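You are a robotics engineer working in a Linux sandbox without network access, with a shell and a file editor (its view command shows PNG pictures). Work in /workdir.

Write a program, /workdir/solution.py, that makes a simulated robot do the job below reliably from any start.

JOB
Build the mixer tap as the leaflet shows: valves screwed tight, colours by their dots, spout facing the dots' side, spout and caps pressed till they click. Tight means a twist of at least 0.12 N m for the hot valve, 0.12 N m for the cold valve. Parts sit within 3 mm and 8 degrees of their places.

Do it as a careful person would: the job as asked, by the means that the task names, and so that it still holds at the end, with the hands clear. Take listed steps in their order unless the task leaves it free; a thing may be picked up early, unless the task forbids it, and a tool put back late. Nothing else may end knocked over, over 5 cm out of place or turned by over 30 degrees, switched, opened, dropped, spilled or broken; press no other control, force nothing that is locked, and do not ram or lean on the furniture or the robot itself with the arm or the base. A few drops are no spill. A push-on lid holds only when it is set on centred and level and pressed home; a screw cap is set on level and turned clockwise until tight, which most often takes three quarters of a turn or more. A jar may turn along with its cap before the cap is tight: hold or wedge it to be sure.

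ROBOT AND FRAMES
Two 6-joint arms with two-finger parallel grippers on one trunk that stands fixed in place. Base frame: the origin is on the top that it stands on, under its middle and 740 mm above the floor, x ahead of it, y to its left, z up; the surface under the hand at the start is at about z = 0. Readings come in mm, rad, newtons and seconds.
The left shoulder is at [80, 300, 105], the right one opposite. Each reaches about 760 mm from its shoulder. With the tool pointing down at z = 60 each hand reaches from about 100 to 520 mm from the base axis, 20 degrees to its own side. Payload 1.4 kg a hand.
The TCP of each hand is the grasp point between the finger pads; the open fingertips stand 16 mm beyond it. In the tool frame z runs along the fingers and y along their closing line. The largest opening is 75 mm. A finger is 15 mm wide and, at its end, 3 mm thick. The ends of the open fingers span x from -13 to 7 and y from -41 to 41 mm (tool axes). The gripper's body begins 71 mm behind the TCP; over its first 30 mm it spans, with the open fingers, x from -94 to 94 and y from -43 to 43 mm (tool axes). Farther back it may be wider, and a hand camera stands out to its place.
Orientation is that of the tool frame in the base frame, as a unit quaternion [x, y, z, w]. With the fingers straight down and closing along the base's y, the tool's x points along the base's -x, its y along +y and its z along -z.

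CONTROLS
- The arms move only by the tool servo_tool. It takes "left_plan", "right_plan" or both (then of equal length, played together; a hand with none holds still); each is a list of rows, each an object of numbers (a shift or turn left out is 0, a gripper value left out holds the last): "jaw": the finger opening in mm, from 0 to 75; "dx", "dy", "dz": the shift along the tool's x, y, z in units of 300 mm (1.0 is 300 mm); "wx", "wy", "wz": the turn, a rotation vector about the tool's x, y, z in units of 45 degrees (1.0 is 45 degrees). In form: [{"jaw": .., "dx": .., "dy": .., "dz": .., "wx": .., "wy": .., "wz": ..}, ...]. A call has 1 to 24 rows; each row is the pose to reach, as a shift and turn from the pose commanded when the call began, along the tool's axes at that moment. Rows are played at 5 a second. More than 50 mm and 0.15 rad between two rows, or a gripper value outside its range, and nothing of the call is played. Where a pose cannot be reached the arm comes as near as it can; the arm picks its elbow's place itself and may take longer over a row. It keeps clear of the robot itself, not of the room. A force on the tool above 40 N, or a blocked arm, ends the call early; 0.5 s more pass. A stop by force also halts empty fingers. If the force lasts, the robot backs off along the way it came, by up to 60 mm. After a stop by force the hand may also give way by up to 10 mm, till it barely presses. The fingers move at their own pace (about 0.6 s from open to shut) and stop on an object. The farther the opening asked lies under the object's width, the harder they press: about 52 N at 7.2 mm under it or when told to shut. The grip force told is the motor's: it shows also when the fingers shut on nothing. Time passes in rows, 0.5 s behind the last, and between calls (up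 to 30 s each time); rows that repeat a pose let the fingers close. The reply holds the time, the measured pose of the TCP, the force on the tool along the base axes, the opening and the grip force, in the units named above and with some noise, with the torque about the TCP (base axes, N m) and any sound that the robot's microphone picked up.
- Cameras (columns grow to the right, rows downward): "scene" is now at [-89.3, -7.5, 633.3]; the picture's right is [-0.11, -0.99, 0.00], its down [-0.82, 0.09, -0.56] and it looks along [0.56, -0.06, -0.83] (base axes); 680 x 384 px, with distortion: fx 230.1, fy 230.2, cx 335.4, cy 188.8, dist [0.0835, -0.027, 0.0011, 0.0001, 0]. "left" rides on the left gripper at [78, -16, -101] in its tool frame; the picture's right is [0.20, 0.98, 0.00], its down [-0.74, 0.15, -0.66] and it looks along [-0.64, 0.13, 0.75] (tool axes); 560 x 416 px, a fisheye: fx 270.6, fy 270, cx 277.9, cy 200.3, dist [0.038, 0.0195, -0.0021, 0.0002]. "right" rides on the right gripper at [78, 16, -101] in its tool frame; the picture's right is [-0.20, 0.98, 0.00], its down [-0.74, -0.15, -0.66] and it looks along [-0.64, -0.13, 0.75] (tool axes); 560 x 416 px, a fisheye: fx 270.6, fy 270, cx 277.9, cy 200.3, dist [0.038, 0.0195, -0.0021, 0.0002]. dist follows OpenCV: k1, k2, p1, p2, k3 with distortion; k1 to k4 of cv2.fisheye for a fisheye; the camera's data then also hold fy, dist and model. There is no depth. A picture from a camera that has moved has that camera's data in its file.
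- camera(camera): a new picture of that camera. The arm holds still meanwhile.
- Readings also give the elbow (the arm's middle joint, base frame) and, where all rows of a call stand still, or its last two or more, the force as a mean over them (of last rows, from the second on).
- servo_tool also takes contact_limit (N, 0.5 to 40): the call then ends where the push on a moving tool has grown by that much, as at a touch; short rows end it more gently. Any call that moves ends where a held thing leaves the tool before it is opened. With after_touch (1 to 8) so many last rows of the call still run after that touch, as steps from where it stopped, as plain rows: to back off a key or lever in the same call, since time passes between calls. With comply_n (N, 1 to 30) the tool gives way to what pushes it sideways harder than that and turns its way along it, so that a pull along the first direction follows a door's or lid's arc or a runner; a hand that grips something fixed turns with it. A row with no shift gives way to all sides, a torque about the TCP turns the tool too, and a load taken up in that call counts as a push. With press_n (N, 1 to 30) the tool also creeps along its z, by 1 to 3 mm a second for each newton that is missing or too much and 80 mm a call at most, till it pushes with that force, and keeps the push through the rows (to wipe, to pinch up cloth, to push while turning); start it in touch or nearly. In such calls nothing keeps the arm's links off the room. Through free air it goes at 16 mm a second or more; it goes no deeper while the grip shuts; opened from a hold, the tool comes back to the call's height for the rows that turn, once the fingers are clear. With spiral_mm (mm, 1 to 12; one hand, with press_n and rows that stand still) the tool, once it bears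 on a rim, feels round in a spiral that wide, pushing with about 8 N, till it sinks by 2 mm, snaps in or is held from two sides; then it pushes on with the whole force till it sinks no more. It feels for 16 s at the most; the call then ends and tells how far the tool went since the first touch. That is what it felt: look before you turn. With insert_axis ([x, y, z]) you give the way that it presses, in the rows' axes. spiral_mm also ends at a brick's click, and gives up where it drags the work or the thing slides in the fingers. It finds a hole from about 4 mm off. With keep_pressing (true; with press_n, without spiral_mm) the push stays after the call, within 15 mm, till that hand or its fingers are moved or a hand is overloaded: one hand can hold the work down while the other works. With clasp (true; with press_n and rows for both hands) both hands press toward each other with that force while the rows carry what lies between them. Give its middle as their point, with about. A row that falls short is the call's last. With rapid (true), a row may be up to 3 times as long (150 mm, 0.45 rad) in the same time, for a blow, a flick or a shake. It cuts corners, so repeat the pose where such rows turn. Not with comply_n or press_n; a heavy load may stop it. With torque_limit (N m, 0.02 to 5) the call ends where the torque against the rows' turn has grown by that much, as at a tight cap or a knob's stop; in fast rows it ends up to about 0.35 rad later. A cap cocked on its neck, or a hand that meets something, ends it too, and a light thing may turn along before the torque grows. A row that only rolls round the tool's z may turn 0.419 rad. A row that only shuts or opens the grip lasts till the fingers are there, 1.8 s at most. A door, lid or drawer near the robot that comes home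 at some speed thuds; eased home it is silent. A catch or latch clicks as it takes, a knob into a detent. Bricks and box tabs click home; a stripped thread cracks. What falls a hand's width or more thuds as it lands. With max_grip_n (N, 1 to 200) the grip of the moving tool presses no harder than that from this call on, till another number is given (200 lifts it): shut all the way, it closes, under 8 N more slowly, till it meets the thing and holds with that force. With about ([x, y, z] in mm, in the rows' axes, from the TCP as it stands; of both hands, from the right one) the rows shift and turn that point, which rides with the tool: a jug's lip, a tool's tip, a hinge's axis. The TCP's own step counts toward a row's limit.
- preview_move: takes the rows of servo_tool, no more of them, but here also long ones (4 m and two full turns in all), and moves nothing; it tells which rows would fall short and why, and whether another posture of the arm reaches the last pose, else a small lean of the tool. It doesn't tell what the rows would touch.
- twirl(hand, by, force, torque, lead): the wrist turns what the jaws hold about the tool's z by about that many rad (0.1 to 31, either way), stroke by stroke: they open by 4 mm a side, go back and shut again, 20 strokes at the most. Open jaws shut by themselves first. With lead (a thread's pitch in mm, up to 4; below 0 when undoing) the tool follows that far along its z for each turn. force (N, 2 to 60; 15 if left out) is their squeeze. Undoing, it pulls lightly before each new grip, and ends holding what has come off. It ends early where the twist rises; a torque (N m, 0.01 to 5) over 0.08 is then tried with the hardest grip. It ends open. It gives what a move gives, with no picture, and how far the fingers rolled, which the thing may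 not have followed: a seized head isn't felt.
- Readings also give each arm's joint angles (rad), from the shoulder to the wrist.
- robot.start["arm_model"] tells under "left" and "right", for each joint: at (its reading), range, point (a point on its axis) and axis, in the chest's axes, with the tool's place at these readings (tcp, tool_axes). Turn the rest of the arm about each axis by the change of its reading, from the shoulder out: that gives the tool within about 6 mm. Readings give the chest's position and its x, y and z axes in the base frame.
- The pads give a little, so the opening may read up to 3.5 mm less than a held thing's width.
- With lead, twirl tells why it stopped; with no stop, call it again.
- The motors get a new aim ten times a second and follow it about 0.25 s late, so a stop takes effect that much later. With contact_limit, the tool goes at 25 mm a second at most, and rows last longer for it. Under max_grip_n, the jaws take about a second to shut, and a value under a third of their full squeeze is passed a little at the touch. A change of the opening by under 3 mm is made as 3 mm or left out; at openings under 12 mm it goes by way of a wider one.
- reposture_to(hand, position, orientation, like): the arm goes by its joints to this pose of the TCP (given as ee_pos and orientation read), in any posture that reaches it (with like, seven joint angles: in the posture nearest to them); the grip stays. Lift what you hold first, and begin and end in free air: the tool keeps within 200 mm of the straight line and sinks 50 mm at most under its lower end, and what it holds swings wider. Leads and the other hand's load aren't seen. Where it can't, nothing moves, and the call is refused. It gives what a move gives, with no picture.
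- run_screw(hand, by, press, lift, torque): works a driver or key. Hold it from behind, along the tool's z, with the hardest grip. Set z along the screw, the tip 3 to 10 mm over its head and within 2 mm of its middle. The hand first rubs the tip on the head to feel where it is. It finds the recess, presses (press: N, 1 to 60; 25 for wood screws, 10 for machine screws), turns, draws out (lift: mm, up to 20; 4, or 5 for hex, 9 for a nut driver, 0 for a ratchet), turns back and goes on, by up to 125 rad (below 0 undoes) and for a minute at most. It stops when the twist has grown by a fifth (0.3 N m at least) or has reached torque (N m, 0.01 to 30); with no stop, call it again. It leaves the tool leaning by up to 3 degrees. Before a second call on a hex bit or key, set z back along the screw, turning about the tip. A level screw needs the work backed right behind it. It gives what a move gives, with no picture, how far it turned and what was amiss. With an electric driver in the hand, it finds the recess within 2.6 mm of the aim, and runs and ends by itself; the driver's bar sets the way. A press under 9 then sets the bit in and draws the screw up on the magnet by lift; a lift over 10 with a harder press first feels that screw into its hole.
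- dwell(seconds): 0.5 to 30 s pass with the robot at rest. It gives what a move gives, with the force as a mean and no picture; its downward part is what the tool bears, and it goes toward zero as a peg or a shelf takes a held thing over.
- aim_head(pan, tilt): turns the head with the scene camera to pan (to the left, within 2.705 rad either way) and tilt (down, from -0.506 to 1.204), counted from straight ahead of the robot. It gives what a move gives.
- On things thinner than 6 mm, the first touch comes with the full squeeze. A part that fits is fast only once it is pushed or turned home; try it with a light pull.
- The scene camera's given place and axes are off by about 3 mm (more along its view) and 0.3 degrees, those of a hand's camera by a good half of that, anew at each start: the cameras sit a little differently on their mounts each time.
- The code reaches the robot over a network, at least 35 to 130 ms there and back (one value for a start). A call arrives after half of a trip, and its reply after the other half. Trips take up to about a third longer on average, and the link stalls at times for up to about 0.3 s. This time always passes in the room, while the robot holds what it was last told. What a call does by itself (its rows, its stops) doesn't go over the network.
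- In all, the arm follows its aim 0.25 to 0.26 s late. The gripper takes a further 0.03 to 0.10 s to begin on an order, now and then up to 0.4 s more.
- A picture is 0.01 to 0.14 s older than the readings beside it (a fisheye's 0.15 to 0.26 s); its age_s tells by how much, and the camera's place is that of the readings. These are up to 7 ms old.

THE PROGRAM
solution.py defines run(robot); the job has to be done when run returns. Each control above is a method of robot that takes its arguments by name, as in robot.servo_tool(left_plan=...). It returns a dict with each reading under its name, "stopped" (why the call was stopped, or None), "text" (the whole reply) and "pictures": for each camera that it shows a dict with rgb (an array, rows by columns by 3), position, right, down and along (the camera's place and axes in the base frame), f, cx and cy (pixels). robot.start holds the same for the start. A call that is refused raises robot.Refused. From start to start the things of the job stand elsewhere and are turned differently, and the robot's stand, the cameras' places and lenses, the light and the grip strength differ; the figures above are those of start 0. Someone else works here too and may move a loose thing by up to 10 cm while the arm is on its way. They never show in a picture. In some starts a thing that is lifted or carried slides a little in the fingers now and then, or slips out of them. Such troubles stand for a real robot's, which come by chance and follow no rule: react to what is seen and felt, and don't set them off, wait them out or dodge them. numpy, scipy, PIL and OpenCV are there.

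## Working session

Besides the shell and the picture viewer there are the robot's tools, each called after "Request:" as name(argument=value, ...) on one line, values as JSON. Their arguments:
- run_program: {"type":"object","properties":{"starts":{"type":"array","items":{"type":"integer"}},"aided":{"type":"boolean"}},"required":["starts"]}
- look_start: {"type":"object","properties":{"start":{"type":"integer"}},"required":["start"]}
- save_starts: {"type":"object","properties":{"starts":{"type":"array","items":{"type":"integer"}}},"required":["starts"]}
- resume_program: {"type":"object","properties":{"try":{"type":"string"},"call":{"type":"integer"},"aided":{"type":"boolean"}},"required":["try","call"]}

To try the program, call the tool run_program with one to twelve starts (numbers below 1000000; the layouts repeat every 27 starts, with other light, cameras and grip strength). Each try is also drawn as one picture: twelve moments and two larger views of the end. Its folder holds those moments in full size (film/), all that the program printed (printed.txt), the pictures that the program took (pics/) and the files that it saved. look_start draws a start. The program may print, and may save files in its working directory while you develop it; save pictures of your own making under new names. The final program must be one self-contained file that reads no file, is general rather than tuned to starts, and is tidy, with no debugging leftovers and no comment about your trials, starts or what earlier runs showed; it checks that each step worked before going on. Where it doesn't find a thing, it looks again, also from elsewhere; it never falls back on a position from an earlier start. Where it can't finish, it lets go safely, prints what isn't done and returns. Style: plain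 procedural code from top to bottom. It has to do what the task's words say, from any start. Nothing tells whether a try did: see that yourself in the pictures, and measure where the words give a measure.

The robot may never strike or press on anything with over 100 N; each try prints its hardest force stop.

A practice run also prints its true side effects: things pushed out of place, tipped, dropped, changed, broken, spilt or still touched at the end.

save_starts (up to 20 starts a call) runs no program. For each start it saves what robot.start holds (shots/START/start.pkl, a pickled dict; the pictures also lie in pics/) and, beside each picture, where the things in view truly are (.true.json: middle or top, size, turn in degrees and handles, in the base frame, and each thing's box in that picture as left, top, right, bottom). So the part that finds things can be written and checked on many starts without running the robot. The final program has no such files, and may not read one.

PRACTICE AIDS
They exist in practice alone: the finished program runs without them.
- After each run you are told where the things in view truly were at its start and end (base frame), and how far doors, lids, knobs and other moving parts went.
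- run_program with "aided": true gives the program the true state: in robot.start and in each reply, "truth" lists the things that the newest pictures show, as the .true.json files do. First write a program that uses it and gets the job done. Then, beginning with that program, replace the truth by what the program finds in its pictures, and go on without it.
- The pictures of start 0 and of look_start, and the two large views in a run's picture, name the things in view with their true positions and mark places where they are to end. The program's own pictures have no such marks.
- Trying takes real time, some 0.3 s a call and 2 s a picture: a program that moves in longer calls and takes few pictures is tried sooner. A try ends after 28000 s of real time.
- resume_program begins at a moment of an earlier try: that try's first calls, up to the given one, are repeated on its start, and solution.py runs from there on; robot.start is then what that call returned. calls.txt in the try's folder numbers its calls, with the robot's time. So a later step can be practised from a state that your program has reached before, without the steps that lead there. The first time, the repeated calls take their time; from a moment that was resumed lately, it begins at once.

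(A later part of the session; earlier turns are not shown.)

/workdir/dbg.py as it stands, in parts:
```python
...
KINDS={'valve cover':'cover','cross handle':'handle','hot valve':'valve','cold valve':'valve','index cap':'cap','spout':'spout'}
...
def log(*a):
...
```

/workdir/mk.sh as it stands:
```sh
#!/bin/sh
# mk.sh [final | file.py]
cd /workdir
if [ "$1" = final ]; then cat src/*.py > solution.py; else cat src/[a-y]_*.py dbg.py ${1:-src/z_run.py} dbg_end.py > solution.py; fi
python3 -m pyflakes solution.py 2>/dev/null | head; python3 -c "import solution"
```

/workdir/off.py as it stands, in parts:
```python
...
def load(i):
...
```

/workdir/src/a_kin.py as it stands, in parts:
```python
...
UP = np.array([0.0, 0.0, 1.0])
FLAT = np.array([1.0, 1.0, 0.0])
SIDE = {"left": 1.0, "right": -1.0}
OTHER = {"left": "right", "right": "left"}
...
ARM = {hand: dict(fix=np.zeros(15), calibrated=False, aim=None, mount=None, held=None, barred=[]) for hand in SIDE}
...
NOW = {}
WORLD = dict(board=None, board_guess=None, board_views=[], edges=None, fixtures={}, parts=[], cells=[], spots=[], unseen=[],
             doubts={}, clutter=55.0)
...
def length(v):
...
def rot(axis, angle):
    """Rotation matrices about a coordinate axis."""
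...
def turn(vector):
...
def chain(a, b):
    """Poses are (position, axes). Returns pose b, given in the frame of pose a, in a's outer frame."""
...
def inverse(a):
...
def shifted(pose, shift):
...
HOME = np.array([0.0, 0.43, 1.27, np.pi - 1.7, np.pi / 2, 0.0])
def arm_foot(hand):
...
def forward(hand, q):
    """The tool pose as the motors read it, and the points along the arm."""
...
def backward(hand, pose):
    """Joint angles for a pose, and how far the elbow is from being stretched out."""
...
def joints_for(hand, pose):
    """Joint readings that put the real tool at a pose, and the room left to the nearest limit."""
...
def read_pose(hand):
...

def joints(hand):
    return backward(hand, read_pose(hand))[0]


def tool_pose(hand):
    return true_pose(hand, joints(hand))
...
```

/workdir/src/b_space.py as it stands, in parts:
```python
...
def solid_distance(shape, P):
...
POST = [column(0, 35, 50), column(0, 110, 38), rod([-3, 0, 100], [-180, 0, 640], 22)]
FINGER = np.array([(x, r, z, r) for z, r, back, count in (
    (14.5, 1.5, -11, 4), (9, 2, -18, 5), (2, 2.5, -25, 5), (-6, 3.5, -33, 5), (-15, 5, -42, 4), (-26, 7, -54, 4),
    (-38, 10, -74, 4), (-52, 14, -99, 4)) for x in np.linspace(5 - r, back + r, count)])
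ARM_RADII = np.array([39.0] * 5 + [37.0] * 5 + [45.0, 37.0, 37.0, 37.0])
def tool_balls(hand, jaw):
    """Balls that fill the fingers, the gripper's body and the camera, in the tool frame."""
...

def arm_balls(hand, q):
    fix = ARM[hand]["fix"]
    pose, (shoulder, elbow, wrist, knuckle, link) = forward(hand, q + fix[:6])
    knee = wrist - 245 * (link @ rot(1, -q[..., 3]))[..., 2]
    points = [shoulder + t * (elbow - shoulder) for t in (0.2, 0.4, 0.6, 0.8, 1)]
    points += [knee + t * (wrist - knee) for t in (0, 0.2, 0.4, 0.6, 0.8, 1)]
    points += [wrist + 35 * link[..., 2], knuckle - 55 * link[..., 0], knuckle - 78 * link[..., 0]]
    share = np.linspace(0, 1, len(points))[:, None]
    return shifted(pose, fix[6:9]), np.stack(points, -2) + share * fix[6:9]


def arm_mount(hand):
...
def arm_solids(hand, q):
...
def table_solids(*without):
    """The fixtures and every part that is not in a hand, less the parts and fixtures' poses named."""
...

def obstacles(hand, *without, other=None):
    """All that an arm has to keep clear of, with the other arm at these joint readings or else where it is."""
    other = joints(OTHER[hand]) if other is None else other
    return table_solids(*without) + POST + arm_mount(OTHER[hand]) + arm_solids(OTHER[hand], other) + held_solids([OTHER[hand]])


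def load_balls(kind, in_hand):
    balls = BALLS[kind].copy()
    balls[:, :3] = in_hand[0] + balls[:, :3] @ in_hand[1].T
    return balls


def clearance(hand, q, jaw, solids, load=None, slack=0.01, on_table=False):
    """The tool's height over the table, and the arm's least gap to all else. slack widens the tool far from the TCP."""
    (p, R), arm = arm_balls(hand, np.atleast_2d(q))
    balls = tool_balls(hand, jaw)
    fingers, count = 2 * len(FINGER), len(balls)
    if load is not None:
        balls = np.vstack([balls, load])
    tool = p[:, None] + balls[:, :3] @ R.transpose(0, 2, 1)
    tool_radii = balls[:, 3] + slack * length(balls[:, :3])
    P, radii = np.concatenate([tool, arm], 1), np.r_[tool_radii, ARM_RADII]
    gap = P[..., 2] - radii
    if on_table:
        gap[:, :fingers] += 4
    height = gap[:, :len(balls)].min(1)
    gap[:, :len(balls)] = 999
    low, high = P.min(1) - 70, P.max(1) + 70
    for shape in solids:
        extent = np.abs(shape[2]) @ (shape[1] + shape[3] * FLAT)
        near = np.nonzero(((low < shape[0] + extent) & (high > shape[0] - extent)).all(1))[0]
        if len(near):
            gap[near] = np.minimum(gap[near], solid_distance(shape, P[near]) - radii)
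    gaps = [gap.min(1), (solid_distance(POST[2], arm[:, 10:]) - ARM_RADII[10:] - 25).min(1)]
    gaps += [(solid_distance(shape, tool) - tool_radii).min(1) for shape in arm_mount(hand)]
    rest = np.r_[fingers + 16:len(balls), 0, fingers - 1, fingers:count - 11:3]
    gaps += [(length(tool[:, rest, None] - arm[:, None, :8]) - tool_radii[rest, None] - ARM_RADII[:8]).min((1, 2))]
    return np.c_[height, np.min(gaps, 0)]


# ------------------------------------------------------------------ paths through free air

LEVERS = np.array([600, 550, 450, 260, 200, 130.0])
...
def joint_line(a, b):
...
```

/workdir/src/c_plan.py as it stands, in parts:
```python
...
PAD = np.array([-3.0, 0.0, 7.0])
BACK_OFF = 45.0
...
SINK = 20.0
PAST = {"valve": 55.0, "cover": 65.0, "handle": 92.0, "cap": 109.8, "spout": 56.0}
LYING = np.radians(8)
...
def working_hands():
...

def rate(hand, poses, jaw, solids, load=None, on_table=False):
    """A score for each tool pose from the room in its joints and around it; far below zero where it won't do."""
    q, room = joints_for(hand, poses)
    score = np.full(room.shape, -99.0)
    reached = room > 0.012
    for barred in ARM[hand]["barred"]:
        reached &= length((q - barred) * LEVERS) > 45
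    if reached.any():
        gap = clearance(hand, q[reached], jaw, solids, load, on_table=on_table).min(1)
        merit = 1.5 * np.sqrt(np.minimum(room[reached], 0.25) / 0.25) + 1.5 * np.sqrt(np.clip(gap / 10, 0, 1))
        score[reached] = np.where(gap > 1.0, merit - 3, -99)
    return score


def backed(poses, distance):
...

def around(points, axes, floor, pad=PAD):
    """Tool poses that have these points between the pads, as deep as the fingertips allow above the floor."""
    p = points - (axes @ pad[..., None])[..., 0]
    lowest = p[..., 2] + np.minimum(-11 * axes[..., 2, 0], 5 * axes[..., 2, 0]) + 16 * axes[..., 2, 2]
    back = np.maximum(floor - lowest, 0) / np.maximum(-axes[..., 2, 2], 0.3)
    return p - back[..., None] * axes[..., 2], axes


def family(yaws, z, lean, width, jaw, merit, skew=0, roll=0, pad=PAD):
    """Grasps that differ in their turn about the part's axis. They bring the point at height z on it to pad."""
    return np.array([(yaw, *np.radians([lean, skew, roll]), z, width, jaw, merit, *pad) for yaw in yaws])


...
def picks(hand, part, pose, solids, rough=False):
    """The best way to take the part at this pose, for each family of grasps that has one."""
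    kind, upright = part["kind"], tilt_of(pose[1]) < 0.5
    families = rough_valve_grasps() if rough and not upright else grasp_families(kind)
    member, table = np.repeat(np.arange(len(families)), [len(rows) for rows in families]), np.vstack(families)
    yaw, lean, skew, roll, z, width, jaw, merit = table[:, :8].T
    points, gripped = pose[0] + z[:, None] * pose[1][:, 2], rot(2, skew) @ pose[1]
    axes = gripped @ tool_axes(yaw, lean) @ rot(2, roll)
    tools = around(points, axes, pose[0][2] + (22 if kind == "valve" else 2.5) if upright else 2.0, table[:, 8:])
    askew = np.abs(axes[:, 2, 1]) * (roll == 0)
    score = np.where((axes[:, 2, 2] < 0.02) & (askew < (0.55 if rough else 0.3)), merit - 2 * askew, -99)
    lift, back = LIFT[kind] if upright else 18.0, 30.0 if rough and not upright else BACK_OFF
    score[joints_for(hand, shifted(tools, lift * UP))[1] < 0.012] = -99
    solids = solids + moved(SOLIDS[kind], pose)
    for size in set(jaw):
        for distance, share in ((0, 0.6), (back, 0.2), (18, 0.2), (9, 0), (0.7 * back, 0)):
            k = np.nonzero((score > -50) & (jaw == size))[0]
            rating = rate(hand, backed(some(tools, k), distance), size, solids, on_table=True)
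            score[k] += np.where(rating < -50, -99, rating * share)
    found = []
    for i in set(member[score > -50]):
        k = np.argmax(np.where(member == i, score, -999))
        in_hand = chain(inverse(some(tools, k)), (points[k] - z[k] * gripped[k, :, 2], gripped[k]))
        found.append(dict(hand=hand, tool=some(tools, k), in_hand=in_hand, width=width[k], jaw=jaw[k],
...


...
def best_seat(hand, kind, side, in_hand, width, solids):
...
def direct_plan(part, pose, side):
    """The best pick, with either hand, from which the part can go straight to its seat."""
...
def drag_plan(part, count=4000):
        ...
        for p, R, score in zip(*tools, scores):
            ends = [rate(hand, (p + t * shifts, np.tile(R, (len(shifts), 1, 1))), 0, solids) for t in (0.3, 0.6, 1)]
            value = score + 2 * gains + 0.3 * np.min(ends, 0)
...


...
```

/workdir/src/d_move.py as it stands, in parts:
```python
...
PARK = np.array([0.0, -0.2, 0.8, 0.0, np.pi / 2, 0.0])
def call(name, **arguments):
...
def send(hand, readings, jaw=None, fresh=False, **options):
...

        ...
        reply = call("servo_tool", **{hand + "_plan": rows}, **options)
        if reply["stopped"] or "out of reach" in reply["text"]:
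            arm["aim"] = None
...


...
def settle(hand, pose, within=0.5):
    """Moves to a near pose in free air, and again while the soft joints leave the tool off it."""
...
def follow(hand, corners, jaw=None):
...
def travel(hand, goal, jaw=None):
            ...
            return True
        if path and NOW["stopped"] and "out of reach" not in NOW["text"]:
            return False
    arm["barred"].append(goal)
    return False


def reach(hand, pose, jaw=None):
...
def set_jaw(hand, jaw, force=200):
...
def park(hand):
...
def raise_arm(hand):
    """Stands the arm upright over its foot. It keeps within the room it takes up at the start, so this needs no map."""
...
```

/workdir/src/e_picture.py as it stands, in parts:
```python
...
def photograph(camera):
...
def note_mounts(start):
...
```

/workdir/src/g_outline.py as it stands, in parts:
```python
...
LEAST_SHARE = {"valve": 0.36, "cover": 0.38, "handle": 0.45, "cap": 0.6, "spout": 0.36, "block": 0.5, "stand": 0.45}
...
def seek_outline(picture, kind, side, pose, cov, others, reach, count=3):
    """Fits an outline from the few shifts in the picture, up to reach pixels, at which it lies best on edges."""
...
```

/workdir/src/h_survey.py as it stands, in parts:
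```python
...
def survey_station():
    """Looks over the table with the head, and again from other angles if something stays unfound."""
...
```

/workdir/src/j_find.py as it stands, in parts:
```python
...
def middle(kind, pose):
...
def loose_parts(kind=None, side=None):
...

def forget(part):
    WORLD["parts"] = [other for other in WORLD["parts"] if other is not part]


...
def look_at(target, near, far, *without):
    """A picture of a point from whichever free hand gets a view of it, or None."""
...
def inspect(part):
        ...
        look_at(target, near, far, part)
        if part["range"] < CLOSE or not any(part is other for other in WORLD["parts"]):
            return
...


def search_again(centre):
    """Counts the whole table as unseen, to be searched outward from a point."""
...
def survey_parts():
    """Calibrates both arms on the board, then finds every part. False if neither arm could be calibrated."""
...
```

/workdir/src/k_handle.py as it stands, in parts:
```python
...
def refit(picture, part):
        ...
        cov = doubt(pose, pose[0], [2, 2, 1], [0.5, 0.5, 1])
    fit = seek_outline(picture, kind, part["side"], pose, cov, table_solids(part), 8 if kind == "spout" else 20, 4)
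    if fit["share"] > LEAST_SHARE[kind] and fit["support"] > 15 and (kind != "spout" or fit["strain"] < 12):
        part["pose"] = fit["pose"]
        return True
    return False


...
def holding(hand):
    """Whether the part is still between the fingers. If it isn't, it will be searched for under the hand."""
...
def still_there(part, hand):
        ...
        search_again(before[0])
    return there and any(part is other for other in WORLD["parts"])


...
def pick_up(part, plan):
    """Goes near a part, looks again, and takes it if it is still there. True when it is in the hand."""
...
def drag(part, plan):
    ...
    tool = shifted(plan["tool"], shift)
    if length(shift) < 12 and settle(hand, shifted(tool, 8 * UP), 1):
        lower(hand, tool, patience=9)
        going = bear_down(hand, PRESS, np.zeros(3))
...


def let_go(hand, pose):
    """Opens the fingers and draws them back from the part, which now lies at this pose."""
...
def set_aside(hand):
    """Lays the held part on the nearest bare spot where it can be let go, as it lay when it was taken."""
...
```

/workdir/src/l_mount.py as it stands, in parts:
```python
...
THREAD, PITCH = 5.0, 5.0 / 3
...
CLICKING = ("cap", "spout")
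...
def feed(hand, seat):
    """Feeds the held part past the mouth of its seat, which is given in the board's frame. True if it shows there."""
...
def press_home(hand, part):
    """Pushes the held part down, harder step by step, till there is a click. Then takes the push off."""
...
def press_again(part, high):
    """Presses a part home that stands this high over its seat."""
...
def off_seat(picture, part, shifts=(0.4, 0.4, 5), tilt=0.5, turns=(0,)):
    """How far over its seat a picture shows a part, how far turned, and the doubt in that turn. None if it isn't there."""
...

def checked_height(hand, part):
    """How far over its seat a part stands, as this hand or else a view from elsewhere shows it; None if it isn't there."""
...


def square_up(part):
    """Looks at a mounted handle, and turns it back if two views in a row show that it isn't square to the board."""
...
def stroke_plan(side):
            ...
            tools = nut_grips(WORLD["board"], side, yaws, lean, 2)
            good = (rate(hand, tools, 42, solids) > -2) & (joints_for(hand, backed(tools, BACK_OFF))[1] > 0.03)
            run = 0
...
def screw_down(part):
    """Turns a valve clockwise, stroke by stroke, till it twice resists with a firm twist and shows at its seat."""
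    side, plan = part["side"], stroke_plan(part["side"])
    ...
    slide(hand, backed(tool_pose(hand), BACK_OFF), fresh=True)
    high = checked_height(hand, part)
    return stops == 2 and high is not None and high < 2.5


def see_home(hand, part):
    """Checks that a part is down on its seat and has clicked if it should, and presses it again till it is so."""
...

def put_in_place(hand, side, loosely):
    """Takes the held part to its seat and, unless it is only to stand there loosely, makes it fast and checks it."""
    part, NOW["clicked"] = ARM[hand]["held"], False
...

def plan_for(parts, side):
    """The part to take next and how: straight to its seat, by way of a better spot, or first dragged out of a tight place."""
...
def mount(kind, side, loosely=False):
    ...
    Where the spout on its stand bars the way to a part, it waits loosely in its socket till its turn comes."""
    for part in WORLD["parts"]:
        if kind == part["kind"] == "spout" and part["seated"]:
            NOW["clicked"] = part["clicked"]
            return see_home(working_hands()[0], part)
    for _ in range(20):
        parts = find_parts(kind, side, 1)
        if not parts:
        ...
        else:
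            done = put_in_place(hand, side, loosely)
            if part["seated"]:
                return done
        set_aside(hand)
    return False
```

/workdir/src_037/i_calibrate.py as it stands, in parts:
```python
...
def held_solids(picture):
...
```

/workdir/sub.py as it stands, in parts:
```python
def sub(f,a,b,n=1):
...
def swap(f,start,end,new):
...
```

View /workdir/v/a.png

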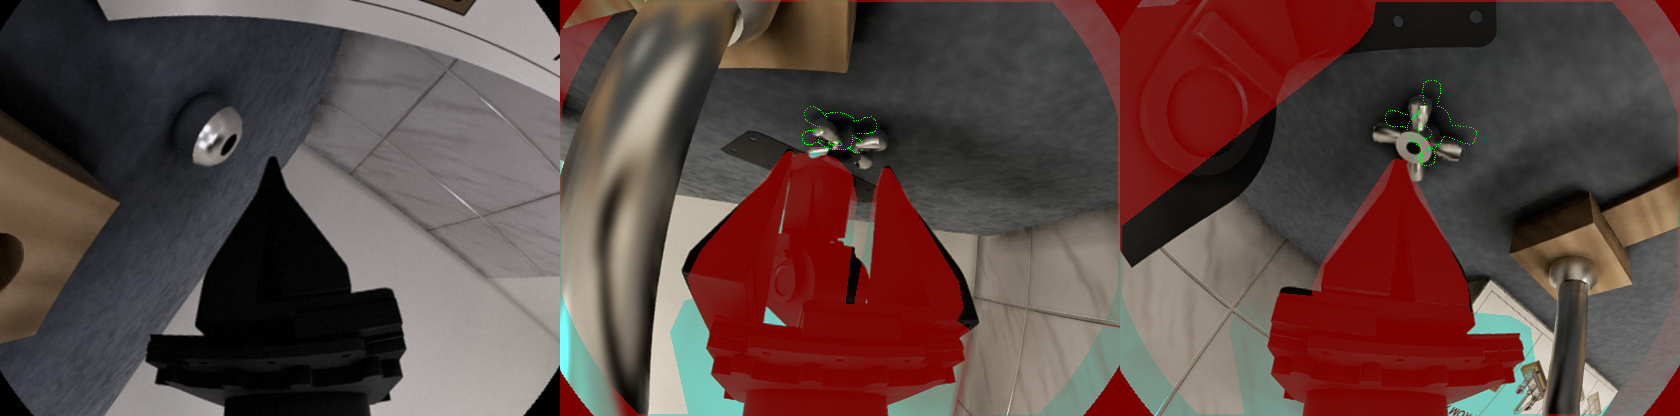

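```bash
cd /workdir; cp -r src src_044; cat sub.py ed.py | head -30; cat > e12.py <<'F'
from sub import *
sub('a_kin','''def joints(hand):
    return backward(hand, read_pose(hand))[0]
''','''def joints(hand):
    """The joint readings, reckoned from the tool's pose where that agrees, since it is read more finely."""
    q, coarse = backward(hand, read_pose(hand))[0], np.delete(NOW[hand + "_joint angles"], 2)
    return q if np.abs(q - coarse).max() < 0.1 else coarse
''')
sub('b_space','''def arm_balls(hand, q):
    fix = ARM[hand]["fix"]
''','''def arm_balls(hand, q, fix=None):
    fix = ARM[hand]["fix"] if fix is None else fix
''')
swap('b_space','def obstacles(','def load_balls','''def obstacles(hand, *without, other=None):
    """All that an arm has to keep clear of besides the post, with the other arm at these joint readings or where it is."""
    other = joints(OTHER[hand]) if other is None else other
    return table_solids(*without) + arm_mount(OTHER[hand]) + arm_solids(OTHER[hand], other) + held_solids([OTHER[hand]])


''')
swap('b_space','def clearance(','# ------------------------------------------------------------------ paths','''def least_gap(P, radii, solids):
    """For each row of balls, the least gap to the solids near it."""
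    gap, low, high = np.full(len(P), 999.0), P.min(1) - 90, P.max(1) + 90
    for shape in solids:
        extent = np.abs(shape[2]) @ (shape[1] + shape[3] * FLAT)
        near = np.nonzero(((low < shape[0] + extent) & (high > shape[0] - extent)).all(1))[0]
        if len(near):
            gap[near] = np.minimum(gap[near], (solid_distance(shape, P[near]) - radii).min(1))
    return gap


def body_gap(hand, tool, radii, arm):
    """The least gap between the balls of a tool and of its arm, the arm's mount and the post."""
    few = np.r_[0, 2 * len(FINGER) - 1, 2 * len(FINGER):2 * len(FINGER) + 16:3, 2 * len(FINGER) + 16:len(radii)]
    return np.min([least_gap(tool, radii, POST + arm_mount(hand)), least_gap(arm, ARM_RADII + 20, POST[1:]),
                   (length(tool[:, few, None] - arm[:, None, :8]) - radii[few, None] - ARM_RADII[:8]).min((1, 2))], 0)


def clearance(hand, q, jaw, solids, load=None, slack=0.01, on_table=False):
    """The tool's height over the table, and the arm's least gap to all else. slack widens the tool far from the TCP.

    The robot guards its body by the motors' readings, and can't steer the wrist across the arm's upright axis."""
    q, bare = np.atleast_2d(q), tool_balls(hand, jaw)
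    balls = bare if load is None else np.vstack([bare, load])
    (p, R), arm = arm_balls(hand, q)
    tool, radii = p[:, None] + balls[:, :3] @ R.transpose(0, 2, 1), balls[:, 3] + slack * length(balls[:, :3])
    height = (tool[..., 2] - radii + 4 * on_table * (np.arange(len(balls)) < 2 * len(FINGER))).min(1)
    gap = body_gap(hand, tool, radii, arm)
    near = gap < 70
    if near.any():
        (p, R), links = arm_balls(hand, q[near], np.zeros(15))
        gap[near] = np.minimum(gap[near], body_gap(hand, p[:, None] + bare[:, :3] @ R.transpose(0, 2, 1), bare[:, 3], links) - 7)
    out = ((forward(hand, q)[1][3] - arm_foot(hand)) * rot(2, -SIDE[hand] * q[:, 0])[..., 0]).sum(1)
    gaps = [gap, out - 30, (arm[..., 2] - ARM_RADII).min(1), least_gap(tool, radii, solids), least_gap(arm, ARM_RADII, solids)]
    return np.c_[height, np.min(gaps, 0)]


''')
sub('d_move','''        if reply["stopped"] or "out of reach" in reply["text"]:''','''        if reply["stopped"] or "out of reach" in reply["text"] or "leant on" in reply["text"]:''')
sub('d_move','''        if path and NOW["stopped"] and "out of reach" not in NOW["text"]:
            return False
''','''        if path and "out of reach" not in NOW["text"]:
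            return False
        if path:
            gaps = [length((joint_line(a, b) - joints(hand)) * LEVERS).min() for a, b in zip(path, path[1:])]
            follow(hand, [joints(hand), path[np.argmin(gaps)]])
''')
swap('c_plan','def around(','def family','''def around(points, axes, floor, pad=PAD, rise=False):
    """Tool poses that have these points between the pads, drawn back or else raised till the fingertips clear the floor."""
    p = points - (axes @ pad[..., None])[..., 0]
    lowest = p[..., 2] + np.minimum(-11 * axes[..., 2, 0], 5 * axes[..., 2, 0]) + 16 * axes[..., 2, 2]
    way = UP if rise else -axes[..., 2] / np.maximum(-axes[..., 2:, 2], 0.3)
    return p + np.maximum(floor - lowest, 0)[..., None] * way, axes


''')
sub('c_plan','''else 2.0, table[:, 8:])''','''else 2.0, table[:, 8:], kind != "valve")''')
sub('c_plan','''def rate(hand, poses, jaw, solids, load=None, on_table=False):''','''def rate(hand, poses, jaw, solids, load=None, on_table=False, slack=0.02):''')
sub('c_plan','''load, on_table=on_table).min(1)''','''load, slack, on_table).min(1)''')
sub('c_plan','''(len(shifts), 1, 1))), 0, solids) for t in (0.3, 0.6, 1)]''','''(len(shifts), 1, 1))), 0, solids, slack=0.08) for t in (0.25, 0.5, 0.75, 1)]''')
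sub('k_handle','''    fit = seek_outline(picture, kind, part["side"], pose, cov, table_solids(part), 8 if kind == "spout" else 20, 4)
    if fit["share"] > LEAST_SHARE[kind] and fit["support"] > 15 and (kind != "spout" or fit["strain"] < 12):
        part["pose"] = fit["pose"]
        return True
    return False
''','''    for wider in (1,) if kind == "spout" else (1, 2):
        fit = seek_outline(picture, kind, part["side"], pose, wider ** 2 * cov, table_solids(part), 8 if kind == "spout" else 20 * wider, 4)
        if fit["share"] > LEAST_SHARE[kind] and fit["support"] > 15 * wider and (kind != "spout" or fit["strain"] < 12):
            part["pose"] = fit["pose"]
            return True
    return False
''')
sub('k_handle','''    if length(shift) < 12 and settle(hand, shifted(tool, 8 * UP), 1):
''','''    if length(shift) > 12:
        return
    if settle(hand, shifted(tool, 8 * UP), 1):
''')
sub('l_mount','''            good = (rate(hand, tools, 42, solids) > -2) & (joints_for(hand, backed(tools, BACK_OFF))[1] > 0.03)''','''            good = (rate(hand, tools, 42, solids) > -2) & (rate(hand, backed(tools, BACK_OFF), 42, solids) > -2.5)''')
sub('c_plan','"cover": 65.0','"cover": 80.0')
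swap('l_mount','def see_home(','def plan_for','''def make_fast(part):
    """Screws or presses a part down on its seat till it shows there and is tight or has clicked. False if it won't."""
    NOW["clicked"] = part["clicked"]
    for _ in range(6):
        tight = part["kind"] != "valve" or screw_down(part)
        high = checked_height(part)
        if part["kind"] in CLICKING and NOW["clicked"]:
            return True
        if high is None:
            forget(part)
            search_again(part["pose"][0] * FLAT)
            return False
        if part["kind"] not in CLICKING and tight and high < 2.5:
            return True
        if part["kind"] != "valve":
            press_again(part, max(high, 1.5))
    return False


def put_in_place(hand, side, loosely):
    """Takes the held part to its seat and lets it go there. One that clicks is pressed first, unless it is to stay loose."""
    part, NOW["clicked"] = ARM[hand]["held"], False
    kind = part["kind"]
    for _ in range(3):
        score, seat = best_seat(hand, kind, side, part["in_hand"], part["width"], obstacles(hand))
        fed = score > -50 and feed(hand, chain(inverse(WORLD["board"]), seat))
        if fed or not holding(hand):
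            break
    if not (fed and kind == "spout"):
        park(OTHER[hand])
    if fed:
        if kind in CLICKING and not loosely:
            press_home(hand, dict(part, pose=seat))
        part.update(seated=(kind, side), clicked=NOW["clicked"])
        let_go(hand, shifted(seat, -THREAD * UP * (kind == "valve")))


''')
swap('l_mount','def checked_height(','def square_up','''def checked_height(part):
    """How far over its seat a part stands, as the nearer hand or else a view from elsewhere shows it; None if it isn't there."""
    hand = min(working_hands(), key=lambda hand: length(tool_pose(hand)[0] - part["pose"][0]))
    seen = off_seat(photograph(hand), part) if length(tool_pose(hand)[0] - part["pose"][0]) < 200 else None
    for near, far in ((150, 220), (200, 280)):
        if seen is None or seen["high"] > 2.5:
            picture = look_at(middle(part["kind"], part["pose"]), near, far, part)
            seen = picture and off_seat(picture, part) or seen
    return seen and seen["high"]


''')
sub('l_mount','''    high = checked_height(hand, part)
    return stops == 2 and high is not None and high < 2.5
''','''    return stops == 2
''')
sub('l_mount','till it twice resists with a firm twist and shows at its seat.','till it twice resists with a firm twist.')
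sub('l_mount','''    for part in WORLD["parts"]:
        if kind == part["kind"] == "spout" and part["seated"]:
            NOW["clicked"] = part["clicked"]
            return see_home(working_hands()[0], part)
    for _ in range(20):
''','''    for _ in range(24):
        for part in [part for part in WORLD["parts"] if part["seated"] == (kind, side)]:
            done = loosely or make_fast(part)
            if done or is_known(part):
                return done
''')
sub('l_mount','''            done = put_in_place(hand, side, loosely)
            if part["seated"]:
                return done
''','''            put_in_place(hand, side, loosely)
''')
sub('j_find','''def forget(part):''','''def is_known(part):
    return any(part is other for other in WORLD["parts"])


def forget(part):''')
sub('j_find','not any(part is other for other in WORLD["parts"]):','not is_known(part):')
sub('k_handle','there and any(part is other for other in WORLD["parts"])','there and is_known(part)')
F
python3 e12.py; grep -n "obstacles(\|POST" src/[h-l]*.py | cut -c1-170; cat src/i_calibrate.py | sed -n 1,60p
```

```text
def sub(f,a,b,n=1):
    s=open('/workdir/src/'+f).read(); assert a in s,(f,a); open('/workdir/src/'+f,'w').write(s.replace(a,b) if n==0 else s.replace(a,b,n))
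def swap(f,start,end,new):
    s=open('/workdir/src/'+f).read(); a=s.index(start); b=s.index(end,a+1) if end else len(s); open('/workdir/src/'+f,'w').write(s[:a]+new+s[b:])
from sub import *
sub('l_mount.py','''        movable = [part for part in parts if planner not in (swing_plan, drag_plan) or part["kind"] != "spout"
                   and (tilt_of(part["pose"][1]) > 1 if part["kind"] == "valve" else planner is drag_plan)]
        plans = [(part, plan) for part in movable for''','''        plans = [(part, plan) for part in parts for''')
sub('c_plan.py','''    (shifts, gains), (along, above), best =''','''    if not (is_lying_valve(part) or part["kind"] in ("cover", "handle", "cap")):
        return None
    (shifts, gains), (along, above), best =''')
sub('c_plan.py','''    (foot, axes), best = part["pose"], None
''','''    if not is_lying_valve(part):
        return None
    (foot, axes), best = part["pose"], None
''')
sub('c_plan.py','''def drag_plan(''','''def is_lying_valve(part):
    return part["kind"] == "valve" and tilt_of(part["pose"][1]) > 1


def drag_plan(''')
src/h_survey.py:23:    pictures, WORLD["board"] = [cover_solids(picture, POST + PLATES) for picture in pictures], None
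src/i_calibrate.py:20:        gaps = clearance(hand, q[good], 75, obstacles(hand), slack=slack)
src/i_calibrate.py:23:    blocking = obstacles(hand, *without) + arm_mount(hand)[:1]
src/j_find.py:48:    seen[seen] = ~hidden(picture["eye"], P[seen], table_solids(*low_parts()) + POST + arm_mount(picture["camera"])[:1] + picture["solids"])
src/j_find.py:60:    bare = cover_solids(picture, solids + held_solids() + PLATES + POST[:2], 1.0)
src/j_find.py:171:    free = np.min([solid_distance(shape, cells + 10 * UP) for shape in table_solids(*WORLD["parts"]) + POST], 0) > 0
src/k_handle.py:87:            or clearance(hand, q, plan["jaw"], obstacles(hand))[0, 1] < -1):
src/k_handle.py:176:        score = rate_places(hand, part["kind"], part["gripped"], part["width"], poses, 30, obstacles(hand), True)
src/l_mount.py:175:    plans = [pick for hand in working_hands() for pick in picks(hand, part, pose, obstacles(hand, part, other=PARK))]
src/l_mount.py:252:        solids = obstacles(hand, other=PARK)
src/l_mount.py:329:        score, seat = best_seat(hand, kind, side, part["in_hand"], part["width"], obstacles(hand))
# ------------------------------------------------------------------ hand camera views and calibration

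FIX_SPREAD = np.r_[np.radians([0.7, 0.7, 1.0, 3.5, 3.5, 3.5]), [4.0] * 3, [1.5, 1.5, 2.5], np.radians([0.2] * 3)]


def view_options(hand, target, near, far, *without, openness=3):
    """Joint readings from which the hand's camera sees a point past the fingers, each with a score."""
    count = 12000
    axes = turn(RANDOM.normal(0, 0.55, (count, 3)) * FLAT) @ tool_axes(RANDOM.uniform(-np.pi, np.pi, count), 0)
    sight = RANDOM.uniform([-0.52, -0.45, 1], [-0.22, 0.45, 1], (count, 3))
    distance = RANDOM.uniform(near, far, count)
    eye = target - distance[:, None] * (axes @ unit(sight)[..., None])[..., 0]
    q, room = joints_for(hand, (eye - axes @ ARM[hand]["mount"][0], axes))
    score = 2 * unit(eye - target)[:, 2] - distance / 200 - np.abs(sight[:, 1]) - 5
    for barred in ARM[hand]["barred"]:
        room[length((q - barred) * LEVERS) < 45] = 0
    good = np.nonzero((room > 0.04) & (eye[:, 2] > 0.3 * distance))[0][:600]
    if len(good):
        margin, slack = (14, 0.02) if ARM[hand]["calibrated"] else (35, 0.08)
        gaps = clearance(hand, q[good], 75, obstacles(hand), slack=slack)
        score[good] += np.minimum(gaps[:, 1], 40) / 25
        good = good[(gaps > [margin + WORLD["clutter"], margin]).all(1)]
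    blocking = obstacles(hand, *without) + arm_mount(hand)[:1]
    spots = target + np.vstack([circle(10, 0, 6), np.zeros(3)])
    shown = np.mean([~hidden(eye[good], np.tile(spot, (len(good), 1)), blocking, 6) for spot in spots], 0)
    return q[good], score[good] + openness * shown


def solve_calibration():
    """Fits the board's place and both arms' errors to all the views of the board so far."""
    views, guess = WORLD["board_views"], WORLD["board_guess"]

    def unpack(x):
        fixes = {}
        for hand, values in zip(SIDE, (x[3:18], x[18:])):
            fixes[hand] = fix = values * FIX_SPREAD
            fix[6:9] -= forward(hand, HOME + fix[:6])[0][0] - forward(hand, HOME)[0][0]
        return (guess[0] + 5 * x[:3] * FLAT, rot(2, 0.02 * x[2]) @ guess[1]), fixes

    groups = {hand: [np.array(values) for values in zip(*[view[1:] for view in views if view[0] == hand])] for hand in SIDE}

    def misfit(x):
        board, fixes = unpack(x)
        terms = [x]
        for hand, group in groups.items():
            if group:
                q, p, R, whiten = group
                seen = chain(true_camera(hand, q, fixes[hand]), (p, R))
                error = (whiten @ np.c_[seen[0] - board[0], turn_vector(seen[1] @ board[1].T)][..., None])[..., 0]
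                size = (error ** 2).sum(1, keepdims=True) / 12 + 1e-9
                terms.append((error * np.sqrt(np.log1p(size) / size)).ravel())
        return np.concatenate(terms)

    WORLD["solution"] = least_squares(misfit, WORLD.get("solution", np.zeros(33)), max_nfev=25).x
    board, fixes = unpack(WORLD["solution"])
    WORLD["board"] = WORLD["fixtures"]["board"] = board
    for hand in SIDE:
        ARM[hand]["fix"] = fixes[hand]

Traceback (most recent call last):
  File "/workdir/e12.py", line 2, in <module>
    sub('a_kin','''def joints(hand):
    ~~~^^^^^^^^^^^^^^^^^^^^^^^^^^^^^
  File "/workdir/sub.py", line 2, in sub
    s=open('/workdir/src/'+f).read(); assert a in s,(f,a); open('/workdir/src/'+f,'w').write(s.replace(a,b) if n==0 else s.replace(a,b,n))
      ~~~~^^^^^^^^^^^^^^^^^^^
FileNotFoundError: [Errno 2] No such file or directory: '/workdir/src/a_kin'
```

```bash
cd /workdir; cat > sub.py <<'F'
def _p(f): return '/workdir/src/'+f+('' if f.endswith('.py') else '.py')
def sub(f,a,b,n=1):
    s=open(_p(f)).read(); assert a in s,(f,a); open(_p(f),'w').write(s.replace(a,b) if n==0 else s.replace(a,b,n))
def swap(f,start,end,new):
    s=open(_p(f)).read(); a=s.index(start); b=s.index(end,a+1) if end else len(s); open(_p(f),'w').write(s[:a]+new+s[b:])
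F
cat >> e12.py <<'F'
sub('i_calibrate','obstacles(hand, *without) + arm_mount(hand)[:1]','obstacles(hand, *without) + POST + arm_mount(hand)[:1]')
F
python3 e12.py; ./mk.sh; cat p2.py | head -40; python3 - <<'F'
from off import *
load(0)
out=pickle.load(open('runs/046_start0/pv.pkl','rb'))
Q=np.array([q for q,t in out]); ok=np.array([('every row' in t) or ('another posture' in t) for q,t in out])
t=time.time(); g=clearance('left',Q,75,arm_mount('right'))[:,1]; print(time.time()-t)
for lo in range(-30,30,5):
    k=(g>=lo)&(g<lo+5); print(lo,k.sum(),(~ok[k]).sum(),end='; ')
print(clearance('left',PARK,75,[]),clearance('right',HOME,75,[]))
F
```

```text
from off import *
from multiprocessing import Pool
def one(i):
    load(i)
    for h in SIDE: ARM[h]['calibrated']=True
    b=WORLD['board']; out=[]
    for p in WORLD['parts']:
        side=p['side'] or ('hot' if p['kind']!='spout' else None)
        c=middle(p['kind'],p['pose']); r=min(length((c-arm_foot(h))[:2]) for h in SIDE)
        d=direct_plan(p,p['pose'],side)
        if d:
            if d['score']<-2.5: out.append('%s r%d direct %.1f'%(p['kind'],r,d['score']))
            continue
        loc=(c-b[0])@b[1]
        s='%s r%d b(%d,%d)'%(p['kind'],r,loc[0],loc[1])
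        for n in range(4):
            e=direct_plan(p,p['pose'],side) or detour_plan(p,side)
            s+=' [%s]'%('%sw%d %.1f e%.1f'%("~"*("spot" in e),e["width"],e["score"],e["ease"]) if e else 'NONE')
            if e and (e["score"]>-3.3 or "spot" in e and e["ease"]>-2.6): break
            t=time.time(); g=(swing_plan if p['kind']=='valve' else drag_plan)(p)
            if not g: s+=' NODRAG'; break
            s+=' drag(%d,%d) l%d s%.1f g%.1f'%(*(g['way'][-1]@b[1])[:2],np.degrees(np.arccos(-g['tool'][1][2,2])),g['score'],g['gain']); s+=' %.0fs'%(time.time()-t); p['pose']=g['end']
        out.append(s)
    return '%d: '%i+'\n    '.join(out)
if __name__=='__main__':
    with Pool(2) as P:
        for l in P.imap(one,map(int,sys.argv[1:]) if sys.argv[1:] else range(27)): print(l,flush=True)
0.23890447616577148
-30 15 0; -25 20 3; -20 163 100; -15 306 117; -10 333 47; -5 299 5; 0 345 5; 5 289 1; 10 302 1; 15 319 0; 20 251 0; 25 270 0; [[619.41  68.09]] [[116.18  98.23]]
```

```bash
cd /workdir; cat > dr.py <<'F'
def run(robot):
    NOW.update(robot.start, robot=robot)
    note_mounts(robot.start)
    for hand in SIDE: raise_arm(hand)
    if not (survey_station() and survey_parts()): return
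    rng=np.random.default_rng(int(abs(WORLD['board'][0][0])*10))
    todo=[p for p in loose_parts() if p['kind']!='valve']
    done=[]
    for part in todo:
        if not is_known(part): continue
        plan=direct_plan(part,part['pose'],part['side'] or (None if part['kind']=='spout' else 'hot'))
        if not plan: continue
        part['lay']=part['pose']
        if not (pick_up(part,plan) or is_known(part) and (plan:=direct_plan(part,part['pose'],part['side'] or (None if part['kind']=='spout' else 'hot'))) and pick_up(part,plan)): continue
        hand=plan['hand']; kind=part['kind']
        gaps=np.min([solid_distance(s,WORLD['spots']+10*UP) for s in table_solids()+POST]+[length(WORLD['spots']-d)-30 for d in done],0)
        ok=False
        for _ in range(300):
            spot=WORLD['spots'][rng.choice(np.argsort(-np.minimum(gaps,130)+np.maximum(length(WORLD['spots']-arm_foot(hand))-480,0))[:6])]
            h=rng.uniform(50,160); tilt=rng.uniform(0,0.5) if rng.random()<0.4 else rng.uniform(0.5,2.0)
            a=rng.uniform(-3,3); R=turn(tilt*np.array([np.cos(a),np.sin(a),0]))@rot(2,rng.uniform(-3,3))
            tool=chain((spot+h*UP,R),inverse(part['in_hand']))
            if rate(hand,(tool[0][None],tool[1][None]),60,obstacles(hand),load_balls(kind,part['in_hand']))[0]>-1.5 and reach(hand,tool): ok=True; break
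        if not ok: set_aside(hand); continue
        set_jaw(hand,75); ARM[hand]['held']=None; forget(part); call('dwell',seconds=2)
        park(hand); seen=None
        for k in range(4):
            t=[t for t in NOW.get('truth',[]) if KINDS.get(t['name'])==kind and all(length(np.array(t['centre'])-d)>12 for d in done+[middle(kind,p['pose']) for p in todo if p['kind']==kind and p['pose'] and is_known(p)])]
            t=min(t,key=lambda t:length(np.array(t['centre'])-spot),default=None) if k else None
            seen=t or seen
            TRUTH['tag'].append('dropped '+kind)
            look_at(np.array(seen['centre'],float) if seen else spot,*[(240,330),(150,240),(150,240),(200,300)][k])
            TRUTH['tag'].pop()
        log('DROP',kind,'h %.0f tilt %.0f'%(h,np.degrees(tilt)),'spot',spot,seen and (seen['centre'],seen['yaw'],seen['tilt']))
        if seen: done.append(np.array(seen['centre'],float))
        if seen and kind=='spout': WORLD['fixtures']['block 2']=(np.array(seen['centre'])*FLAT,np.eye(3))
F
./mk.sh dr.py
```

```text
(no output)
```

Request:
run_program(starts=[5,7,9,14,15,17], aided=true)

```text
start 5: the program ran to its end; ended at 1003 s after 358 calls; force stops 0; side effects: mixer hot handle was dropped, not set down; mixer spout was dropped, not set down; mixer cold handle was dropped, not set down; picture: runs/048_start5/film.png
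truly, at the start (base frame, mm): valve cover middle [341.0, 299.0, 13.0], turned 10.0 degrees; cross handle middle [475.0, 79.0, 9.0], turned 20.0 degrees; valve cover middle [224.0, 160.0, 13.0], turned 119.0 degrees; cross handle middle [133.0, 69.0, 9.0], turned 62.0 degrees; hot valve middle [596.0, 191.0, 11.0], turned -158.0 degrees; index cap middle [115.0, -181.0, 6.0], turned -25.0 degrees; cold valve middle [683.0, 266.0, 11.0], turned 22.0 degrees; index cap middle [707.0, 403.0, 6.0], turned 100.0 degrees; spout middle [295.0, -69.0, 88.0], turned -135.0 degrees; tap leaflet middle [605.0, -81.0, 133.0], turned -127.0 degrees
truly, at the end (base frame, mm):

start 7: the program ran to its end; ended at 674 s after 253 calls; force stops 0; side effects: none; picture: runs/048_start7/film.png
truly, at the start (base frame, mm): valve cover middle [546.0, 352.0, 13.0], turned 39.0 degrees; cross handle middle [340.0, 347.0, 9.0], turned 10.0 degrees; valve cover middle [164.0, 55.0, 13.0], turned -168.0 degrees; cross handle middle [163.0, -133.0, 9.0], turned -10.0 degrees; hot valve middle [492.0, 102.0, 11.0], turned -169.0 degrees; index cap middle [15.0, -106.0, 6.0], turned 7.0 degrees; cold valve middle [478.0, 380.0, 11.0], turned -156.0 degrees; index cap middle [465.0, 462.0, 6.0], turned -87.0 degrees; spout middle [260.0, -104.0, 88.0], turned -135.0 degrees; tap leaflet middle [591.0, -66.0, 133.0], turned -135.0 degrees
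truly, at the end (base frame, mm): valve cover middle [130.0, 176.0, 13.0], turned 82.0 degrees; cross handle middle [385.0, 477.0, 9.0], turned 179.0 degrees; valve cover middle [176.0, -43.0, 13.0], turned 84.0 degrees; cross handle middle [235.0, 391.0, 9.0], turned 150.0 degrees; hot valve middle [492.0, 102.0, 11.0], turned -169.0 degrees; index cap middle [73.0, -130.0, 6.0], turned 7.0 degrees; cold valve middle [478.0, 380.0, 11.0], turned -156.0 degrees; index cap middle [-88.0, 64.0, 6.0], turned 73.0 degrees; spout middle [375.0, -299.0, 13.0], turned 136.0 degrees

start 9: the program ran to its end; ended at 843 s after 307 calls; force stops 0; side effects: mixer hot cover on the floor; mixer hot cap on the floor; picture: runs/048_start9/film.png
truly, at the start (base frame, mm): valve cover middle [353.0, 36.0, 13.0], turned 120.0 degrees; cross handle middle [447.0, 155.0, 9.0], turned 111.0 degrees; valve cover middle [101.0, -59.0, 13.0], turned 171.0 degrees; cross handle middle [-66.0, -81.0, 9.0], turned 57.0 degrees; hot valve middle [502.0, 233.0, 42.0], turned -135.0 degrees; index cap middle [79.0, 2.0, 6.0], turned 50.0 degrees; cold valve middle [630.0, 248.0, 11.0], turned 102.0 degrees; index cap middle [457.0, 413.0, 6.0], turned -154.0 degrees; spout middle [224.0, -69.0, 88.0], turned -135.0 degrees; tap leaflet middle [571.0, -44.0, 133.0], turned -139.0 degrees
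truly, at the end (base frame, mm):

start 14: the program ran to its end; ended at 723 s after 279 calls; force stops 0; side effects: mixer cold cap on the floor; picture: runs/048_start14/film.png
truly, at the start (base frame, mm): valve cover middle [639.0, 179.0, 13.0], turned 112.0 degrees; cross handle middle [679.0, 336.0, 9.0], turned -77.0 degrees; valve cover middle [179.0, 173.0, 13.0], turned 27.0 degrees; cross handle middle [140.0, -167.0, 9.0], turned -155.0 degrees; hot valve middle [448.0, 125.0, 15.0], turned -59.0 degrees; index cap middle [106.0, -107.0, 6.0], turned -93.0 degrees; cold valve middle [601.0, 127.0, 11.0], turned 146.0 degrees; index cap middle [429.0, 335.0, 6.0], turned -99.0 degrees; spout middle [260.0, -104.0, 88.0], turned -135.0 degrees; tap leaflet middle [589.0, -110.0, 133.0], turned -134.0 degrees
truly, at the end (base frame, mm):

start 15: the program ran to its end; ended at 763 s after 304 calls; force stops 1, the hardest at 45 N; side effects: mixer hot cover on the floor; picture: runs/048_start15/film.png
truly, at the start (base frame, mm): valve cover middle [249.0, 156.0, 13.0], turned 21.0 degrees; cross handle middle [580.0, 496.0, 9.0], turned -52.0 degrees; valve cover middle [379.0, -23.0, 13.0], turned 162.0 degrees; cross handle middle [167.0, 187.0, 9.0], turned -108.0 degrees; hot valve middle [522.0, 127.0, 11.0], turned 98.0 degrees; index cap middle [82.0, -47.0, 6.0], turned -76.0 degrees; cold valve middle [610.0, 202.0, 11.0], turned 36.0 degrees; index cap middle [455.0, 376.0, 6.0], turned 42.0 degrees; spout middle [260.0, -104.0, 88.0], turned -135.0 degrees; tap leaflet middle [525.0, -131.0, 133.0], turned -130.0 degrees
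truly, at the end (base frame, mm):

start 17: the program ran to its end; ended at 691 s after 278 calls; force stops 0; side effects: mixer spout is still touched; picture: runs/048_start17/film.png
truly, at the start (base frame, mm): valve cover middle [415.0, 304.0, 13.0], turned 0.0 degrees; cross handle middle [265.0, 397.0, 9.0], turned -117.0 degrees; valve cover middle [227.0, 179.0, 13.0], turned -30.0 degrees; cross handle middle [143.0, 5.0, 9.0], turned 5.0 degrees; hot valve middle [469.0, 75.0, 11.0], turned 169.0 degrees; index cap middle [210.0, -188.0, 6.0], turned -11.0 degrees; cold valve middle [605.0, 149.0, 11.0], turned -32.0 degrees; index cap middle [663.0, 164.0, 6.0], turned -148.0 degrees; spout middle [260.0, -104.0, 88.0], turned -135.0 degrees; tap leaflet middle [496.0, -169.0, 133.0], turned -145.0 degrees
truly, at the end (base frame, mm): valve cover middle [250.0, -177.0, 13.0], turned 110.0 degrees; cross handle middle [370.0, 366.0, 9.0], turned 170.0 degrees; valve cover middle [397.0, 513.0, 13.0], turned -55.0 degrees; cross handle middle [521.0, 423.0, 9.0], turned 157.0 degrees; hot valve middle [469.0, 75.0, 11.0], turned 169.0 degrees; index cap middle [157.0, 316.0, 6.0], turned 38.0 degrees; cold valve middle [605.0, 149.0, 11.0], turned -32.0 degrees; index cap middle [70.0, -184.0, 10.0], turned -144.0 degrees; spout middle [46.0, 203.0, 40.0], turned -106.0 degrees; tap leaflet middle [491.0, -162.0, 133.0], turned -147.0 degrees
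```

```bash
cd /workdir; grep -h "DROP\|Error" runs/048*/log.txt | sed 's/  */ /g; s/spot //' | sort -k3,3 -s | cut -c1-110; grep -h "pick_up ->" runs/048*/log.txt | awk '{print $NF}' | sort | uniq -c; grep -h STOP runs/048*/log.txt | cut -c1-170;  grep -h "grip" runs/048*/log.txt | awk '{printf "%s ",$3}'
```

```text
 157 DROP cap h 156 tilt 75 [448.8 566.1 0. ] ([-503.0, 110.0, -730.0], -63.0, 90)
 188 DROP cap h 87 tilt 57 [448.8 566.1 0. ] None
 210 DROP cap h 62 tilt 16 [197.1 385.1 0. ] ([211.0, 377.0, 6.0], -169.0, 0)
 271 DROP cap h 121 tilt 28 [ -15.1 -180.6 0. ] None
 248 DROP cap h 52 tilt 16 [205.3 320.6 0. ] ([157.0, 316.0, 6.0], 38.0, 0)
 278 DROP cap h 108 tilt 3 [ 99.2 -139. 0. ] ([70.0, -184.0, 10.0], -144.0, 90)
 328 DROP cap h 111 tilt 11 [ 61.5 170.4 0. ] None
 358 DROP cap h 129 tilt 48 [415.1 523.9 0. ] None
 253 DROP cap h 137 tilt 51 [-55.1 135.8 0. ] ([-88.0, 64.0, 6.0], 73.0, 0)
 215 DROP cap h 118 tilt 28 [310.7 561.3 0. ] None
 276 DROP cap h 151 tilt 79 [381.4 560.1 0. ] None
 135 DROP cover h 104 tilt 21 [236.7 424.7 0. ] ([315.0, 421.0, 13.0], 63.0, 180)
 217 DROP cover h 64 tilt 31 [166. 354. 0.] None
 144 DROP cover h 114 tilt 91 [373.8 561.9 0. ] ([283.0, 167.0, 18.0], 45.0, 90)
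 182 DROP cover h 92 tilt 55 [338.5 526.5 0. ] ([304.0, 188.0, 19.0], -135.0, 90)
 128 DROP cover h 68 tilt 56 [417.4 462.1 0. ] ([397.0, 513.0, 13.0], -55.0, 180)
 187 DROP cover h 144 tilt 91 [ 99.2 -139. 0. ] None
 215 DROP cover h 114 tilt 1 [238.3 417.9 0. ] ([181.0, 401.0, 13.0], -70.0, 180)
 299 DROP cover h 125 tilt 2 [485.8 453.2 0. ] None
 130 DROP cover h 103 tilt 10 [ 87.5 204. 0. ] ([176.0, -43.0, 13.0], 84.0, 0)
 221 DROP cover h 60 tilt 16 [122.2 168. 0. ] ([130.0, 176.0, 13.0], 82.0, 0)
 186 DROP cover h 114 tilt 71 [202.8 457.1 0. ] ([-276.0, 911.0, -721.0], -33.0, 90)
 245 DROP cover h 67 tilt 4 [238.7 491.9 0. ] None
 249 DROP handle h 136 tilt 14 [166. 354. 0.] None
 279 DROP handle h 140 tilt 47 [130.6 177.2 0. ] None
 240 DROP handle h 145 tilt 41 [338.5 526.5 0. ] None
 304 DROP handle h 78 tilt 24 [373.8 420.5 0. ] None
 157 DROP handle h 86 tilt 2 [523.5 426.7 0. ] ([521.0, 423.0, 9.0], 157.0, 0)
 219 DROP handle h 101 tilt 55 [311.4 356. 0. ] None
 241 DROP handle h 139 tilt 4 [415.1 594.6 0. ] ([458.0, 670.0, 9.0], 64.0, 0)
 270 DROP handle h 123 tilt 18 [344.4 453.2 0. ] ([336.0, 380.0, 9.0], 13.0, 0)
 161 DROP handle h 121 tilt 9 [304.6 483.1 0. ] ([385.0, 477.0, 9.0], 179.0, 180)
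 193 DROP handle h 53 tilt 16 [232.6 413.6 0. ] ([235.0, 391.0, 9.0], 150.0, 0)
 307 DROP handle h 132 tilt 19 [ 259.9 -321.8 0. ] None
 105 DROP spout h 115 tilt 27 [ 272. -317.7 0. ] ([414.0, -402.0, 13.0], -177.0, 93)
 115 DROP spout h 100 tilt 23 [ 197.1 -322. 0. ] ([249.0, -259.0, 13.0], 66.0, 93)
 99 DROP spout h 136 tilt 12 [ 63.9 179.2 0. ] ([46.0, 202.0, 40.0], -110.0, 89)
 183 DROP spout h 116 tilt 4 [ 344.4 -324.6 0. ] ([294.0, -478.0, 13.0], 141.0, 93)
 97 DROP spout h 109 tilt 53 [ 325.7 -330.6 0. ] ([375.0, -299.0, 13.0], 136.0, 93)
 145 DROP spout h 72 tilt 35 [-120.9 144.5 0. ] ([-144.0, 180.0, 13.0], 114.0, 93)
      4 False
     40 True
 153    STOP stopped in row 3 (left hand): the force on the tool passed its limit at 45 N (the readings are from after the stop); the commanded pose is now the measured o
 242   STOP None ["left hand out of reach, approached as far as the arm can: row 23 (row 23: the arm would meet the robot's body; short by 8.0 mm and 0.035 rad)"]
 147   STOP None ["left hand out of reach, approached as far as the arm can: row 4 (row 4: the arm would meet the robot's body; short by 23.0 mm and 0.087 rad)"]
 149   STOP None ["left hand out of reach, approached as far as the arm can: row 3 (row 3: the arm would meet the robot's body; short by 18.0 mm and 0.07 rad)"]
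 151   STOP None ["left hand out of reach, approached as far as the arm can: row 3 (row 3: the arm would meet the robot's body; short by 12.0 mm and 0.035 rad)"]
 153   STOP None ["left hand out of reach, approached as far as the arm can: row 3 (row 3: the arm would meet the robot's body; short by 18.0 mm and 0.052 rad)"]
 155   STOP None ["left hand out of reach, approached as far as the arm can: row 4 (row 4: the arm would meet the robot's body; short by 26.0 mm and 0.105 rad)"]
 157   STOP None ["left hand out of reach, approached as far as the arm can: row 3 (row 3: the arm would meet the robot's body; short by 3.0 mm and 0.017 rad)"]
 159   STOP None ["left hand out of reach, approached as far as the arm can: row 3 (row 3: the arm would meet the robot's body; short by 6.0 mm and 0.017 rad)"]
18.2 18.2 36.3 36.3 17.8 17.8 17.8 17.8 36.0 36.0 57.1 57.1 56.8 56.8 18.2 18.2 35.5 35.5 35.8 35.8 17.6 17.6 57.0 57.0 17.6 17.6 57.0 57.0 18.1 18.1 35.4 35.4 57.0 57.0 36.3 36.3 57.0 57.0 17.8 17.8 17.6 17.6 18.2 18.2 35.5 35.5 57.0 57.0 56.8 56.8 35.3 35.3 17.9 17.9 17.9 17.9 18.2 18.2 35.6 35.6 56.9 56.9 57.2 57.2 35.9 35.9 17.7 17.7 18.1 18.1 35.2 35.2 17.6 17.6 36.1 36.1 17.7 17.7 57.0 56.9 
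```

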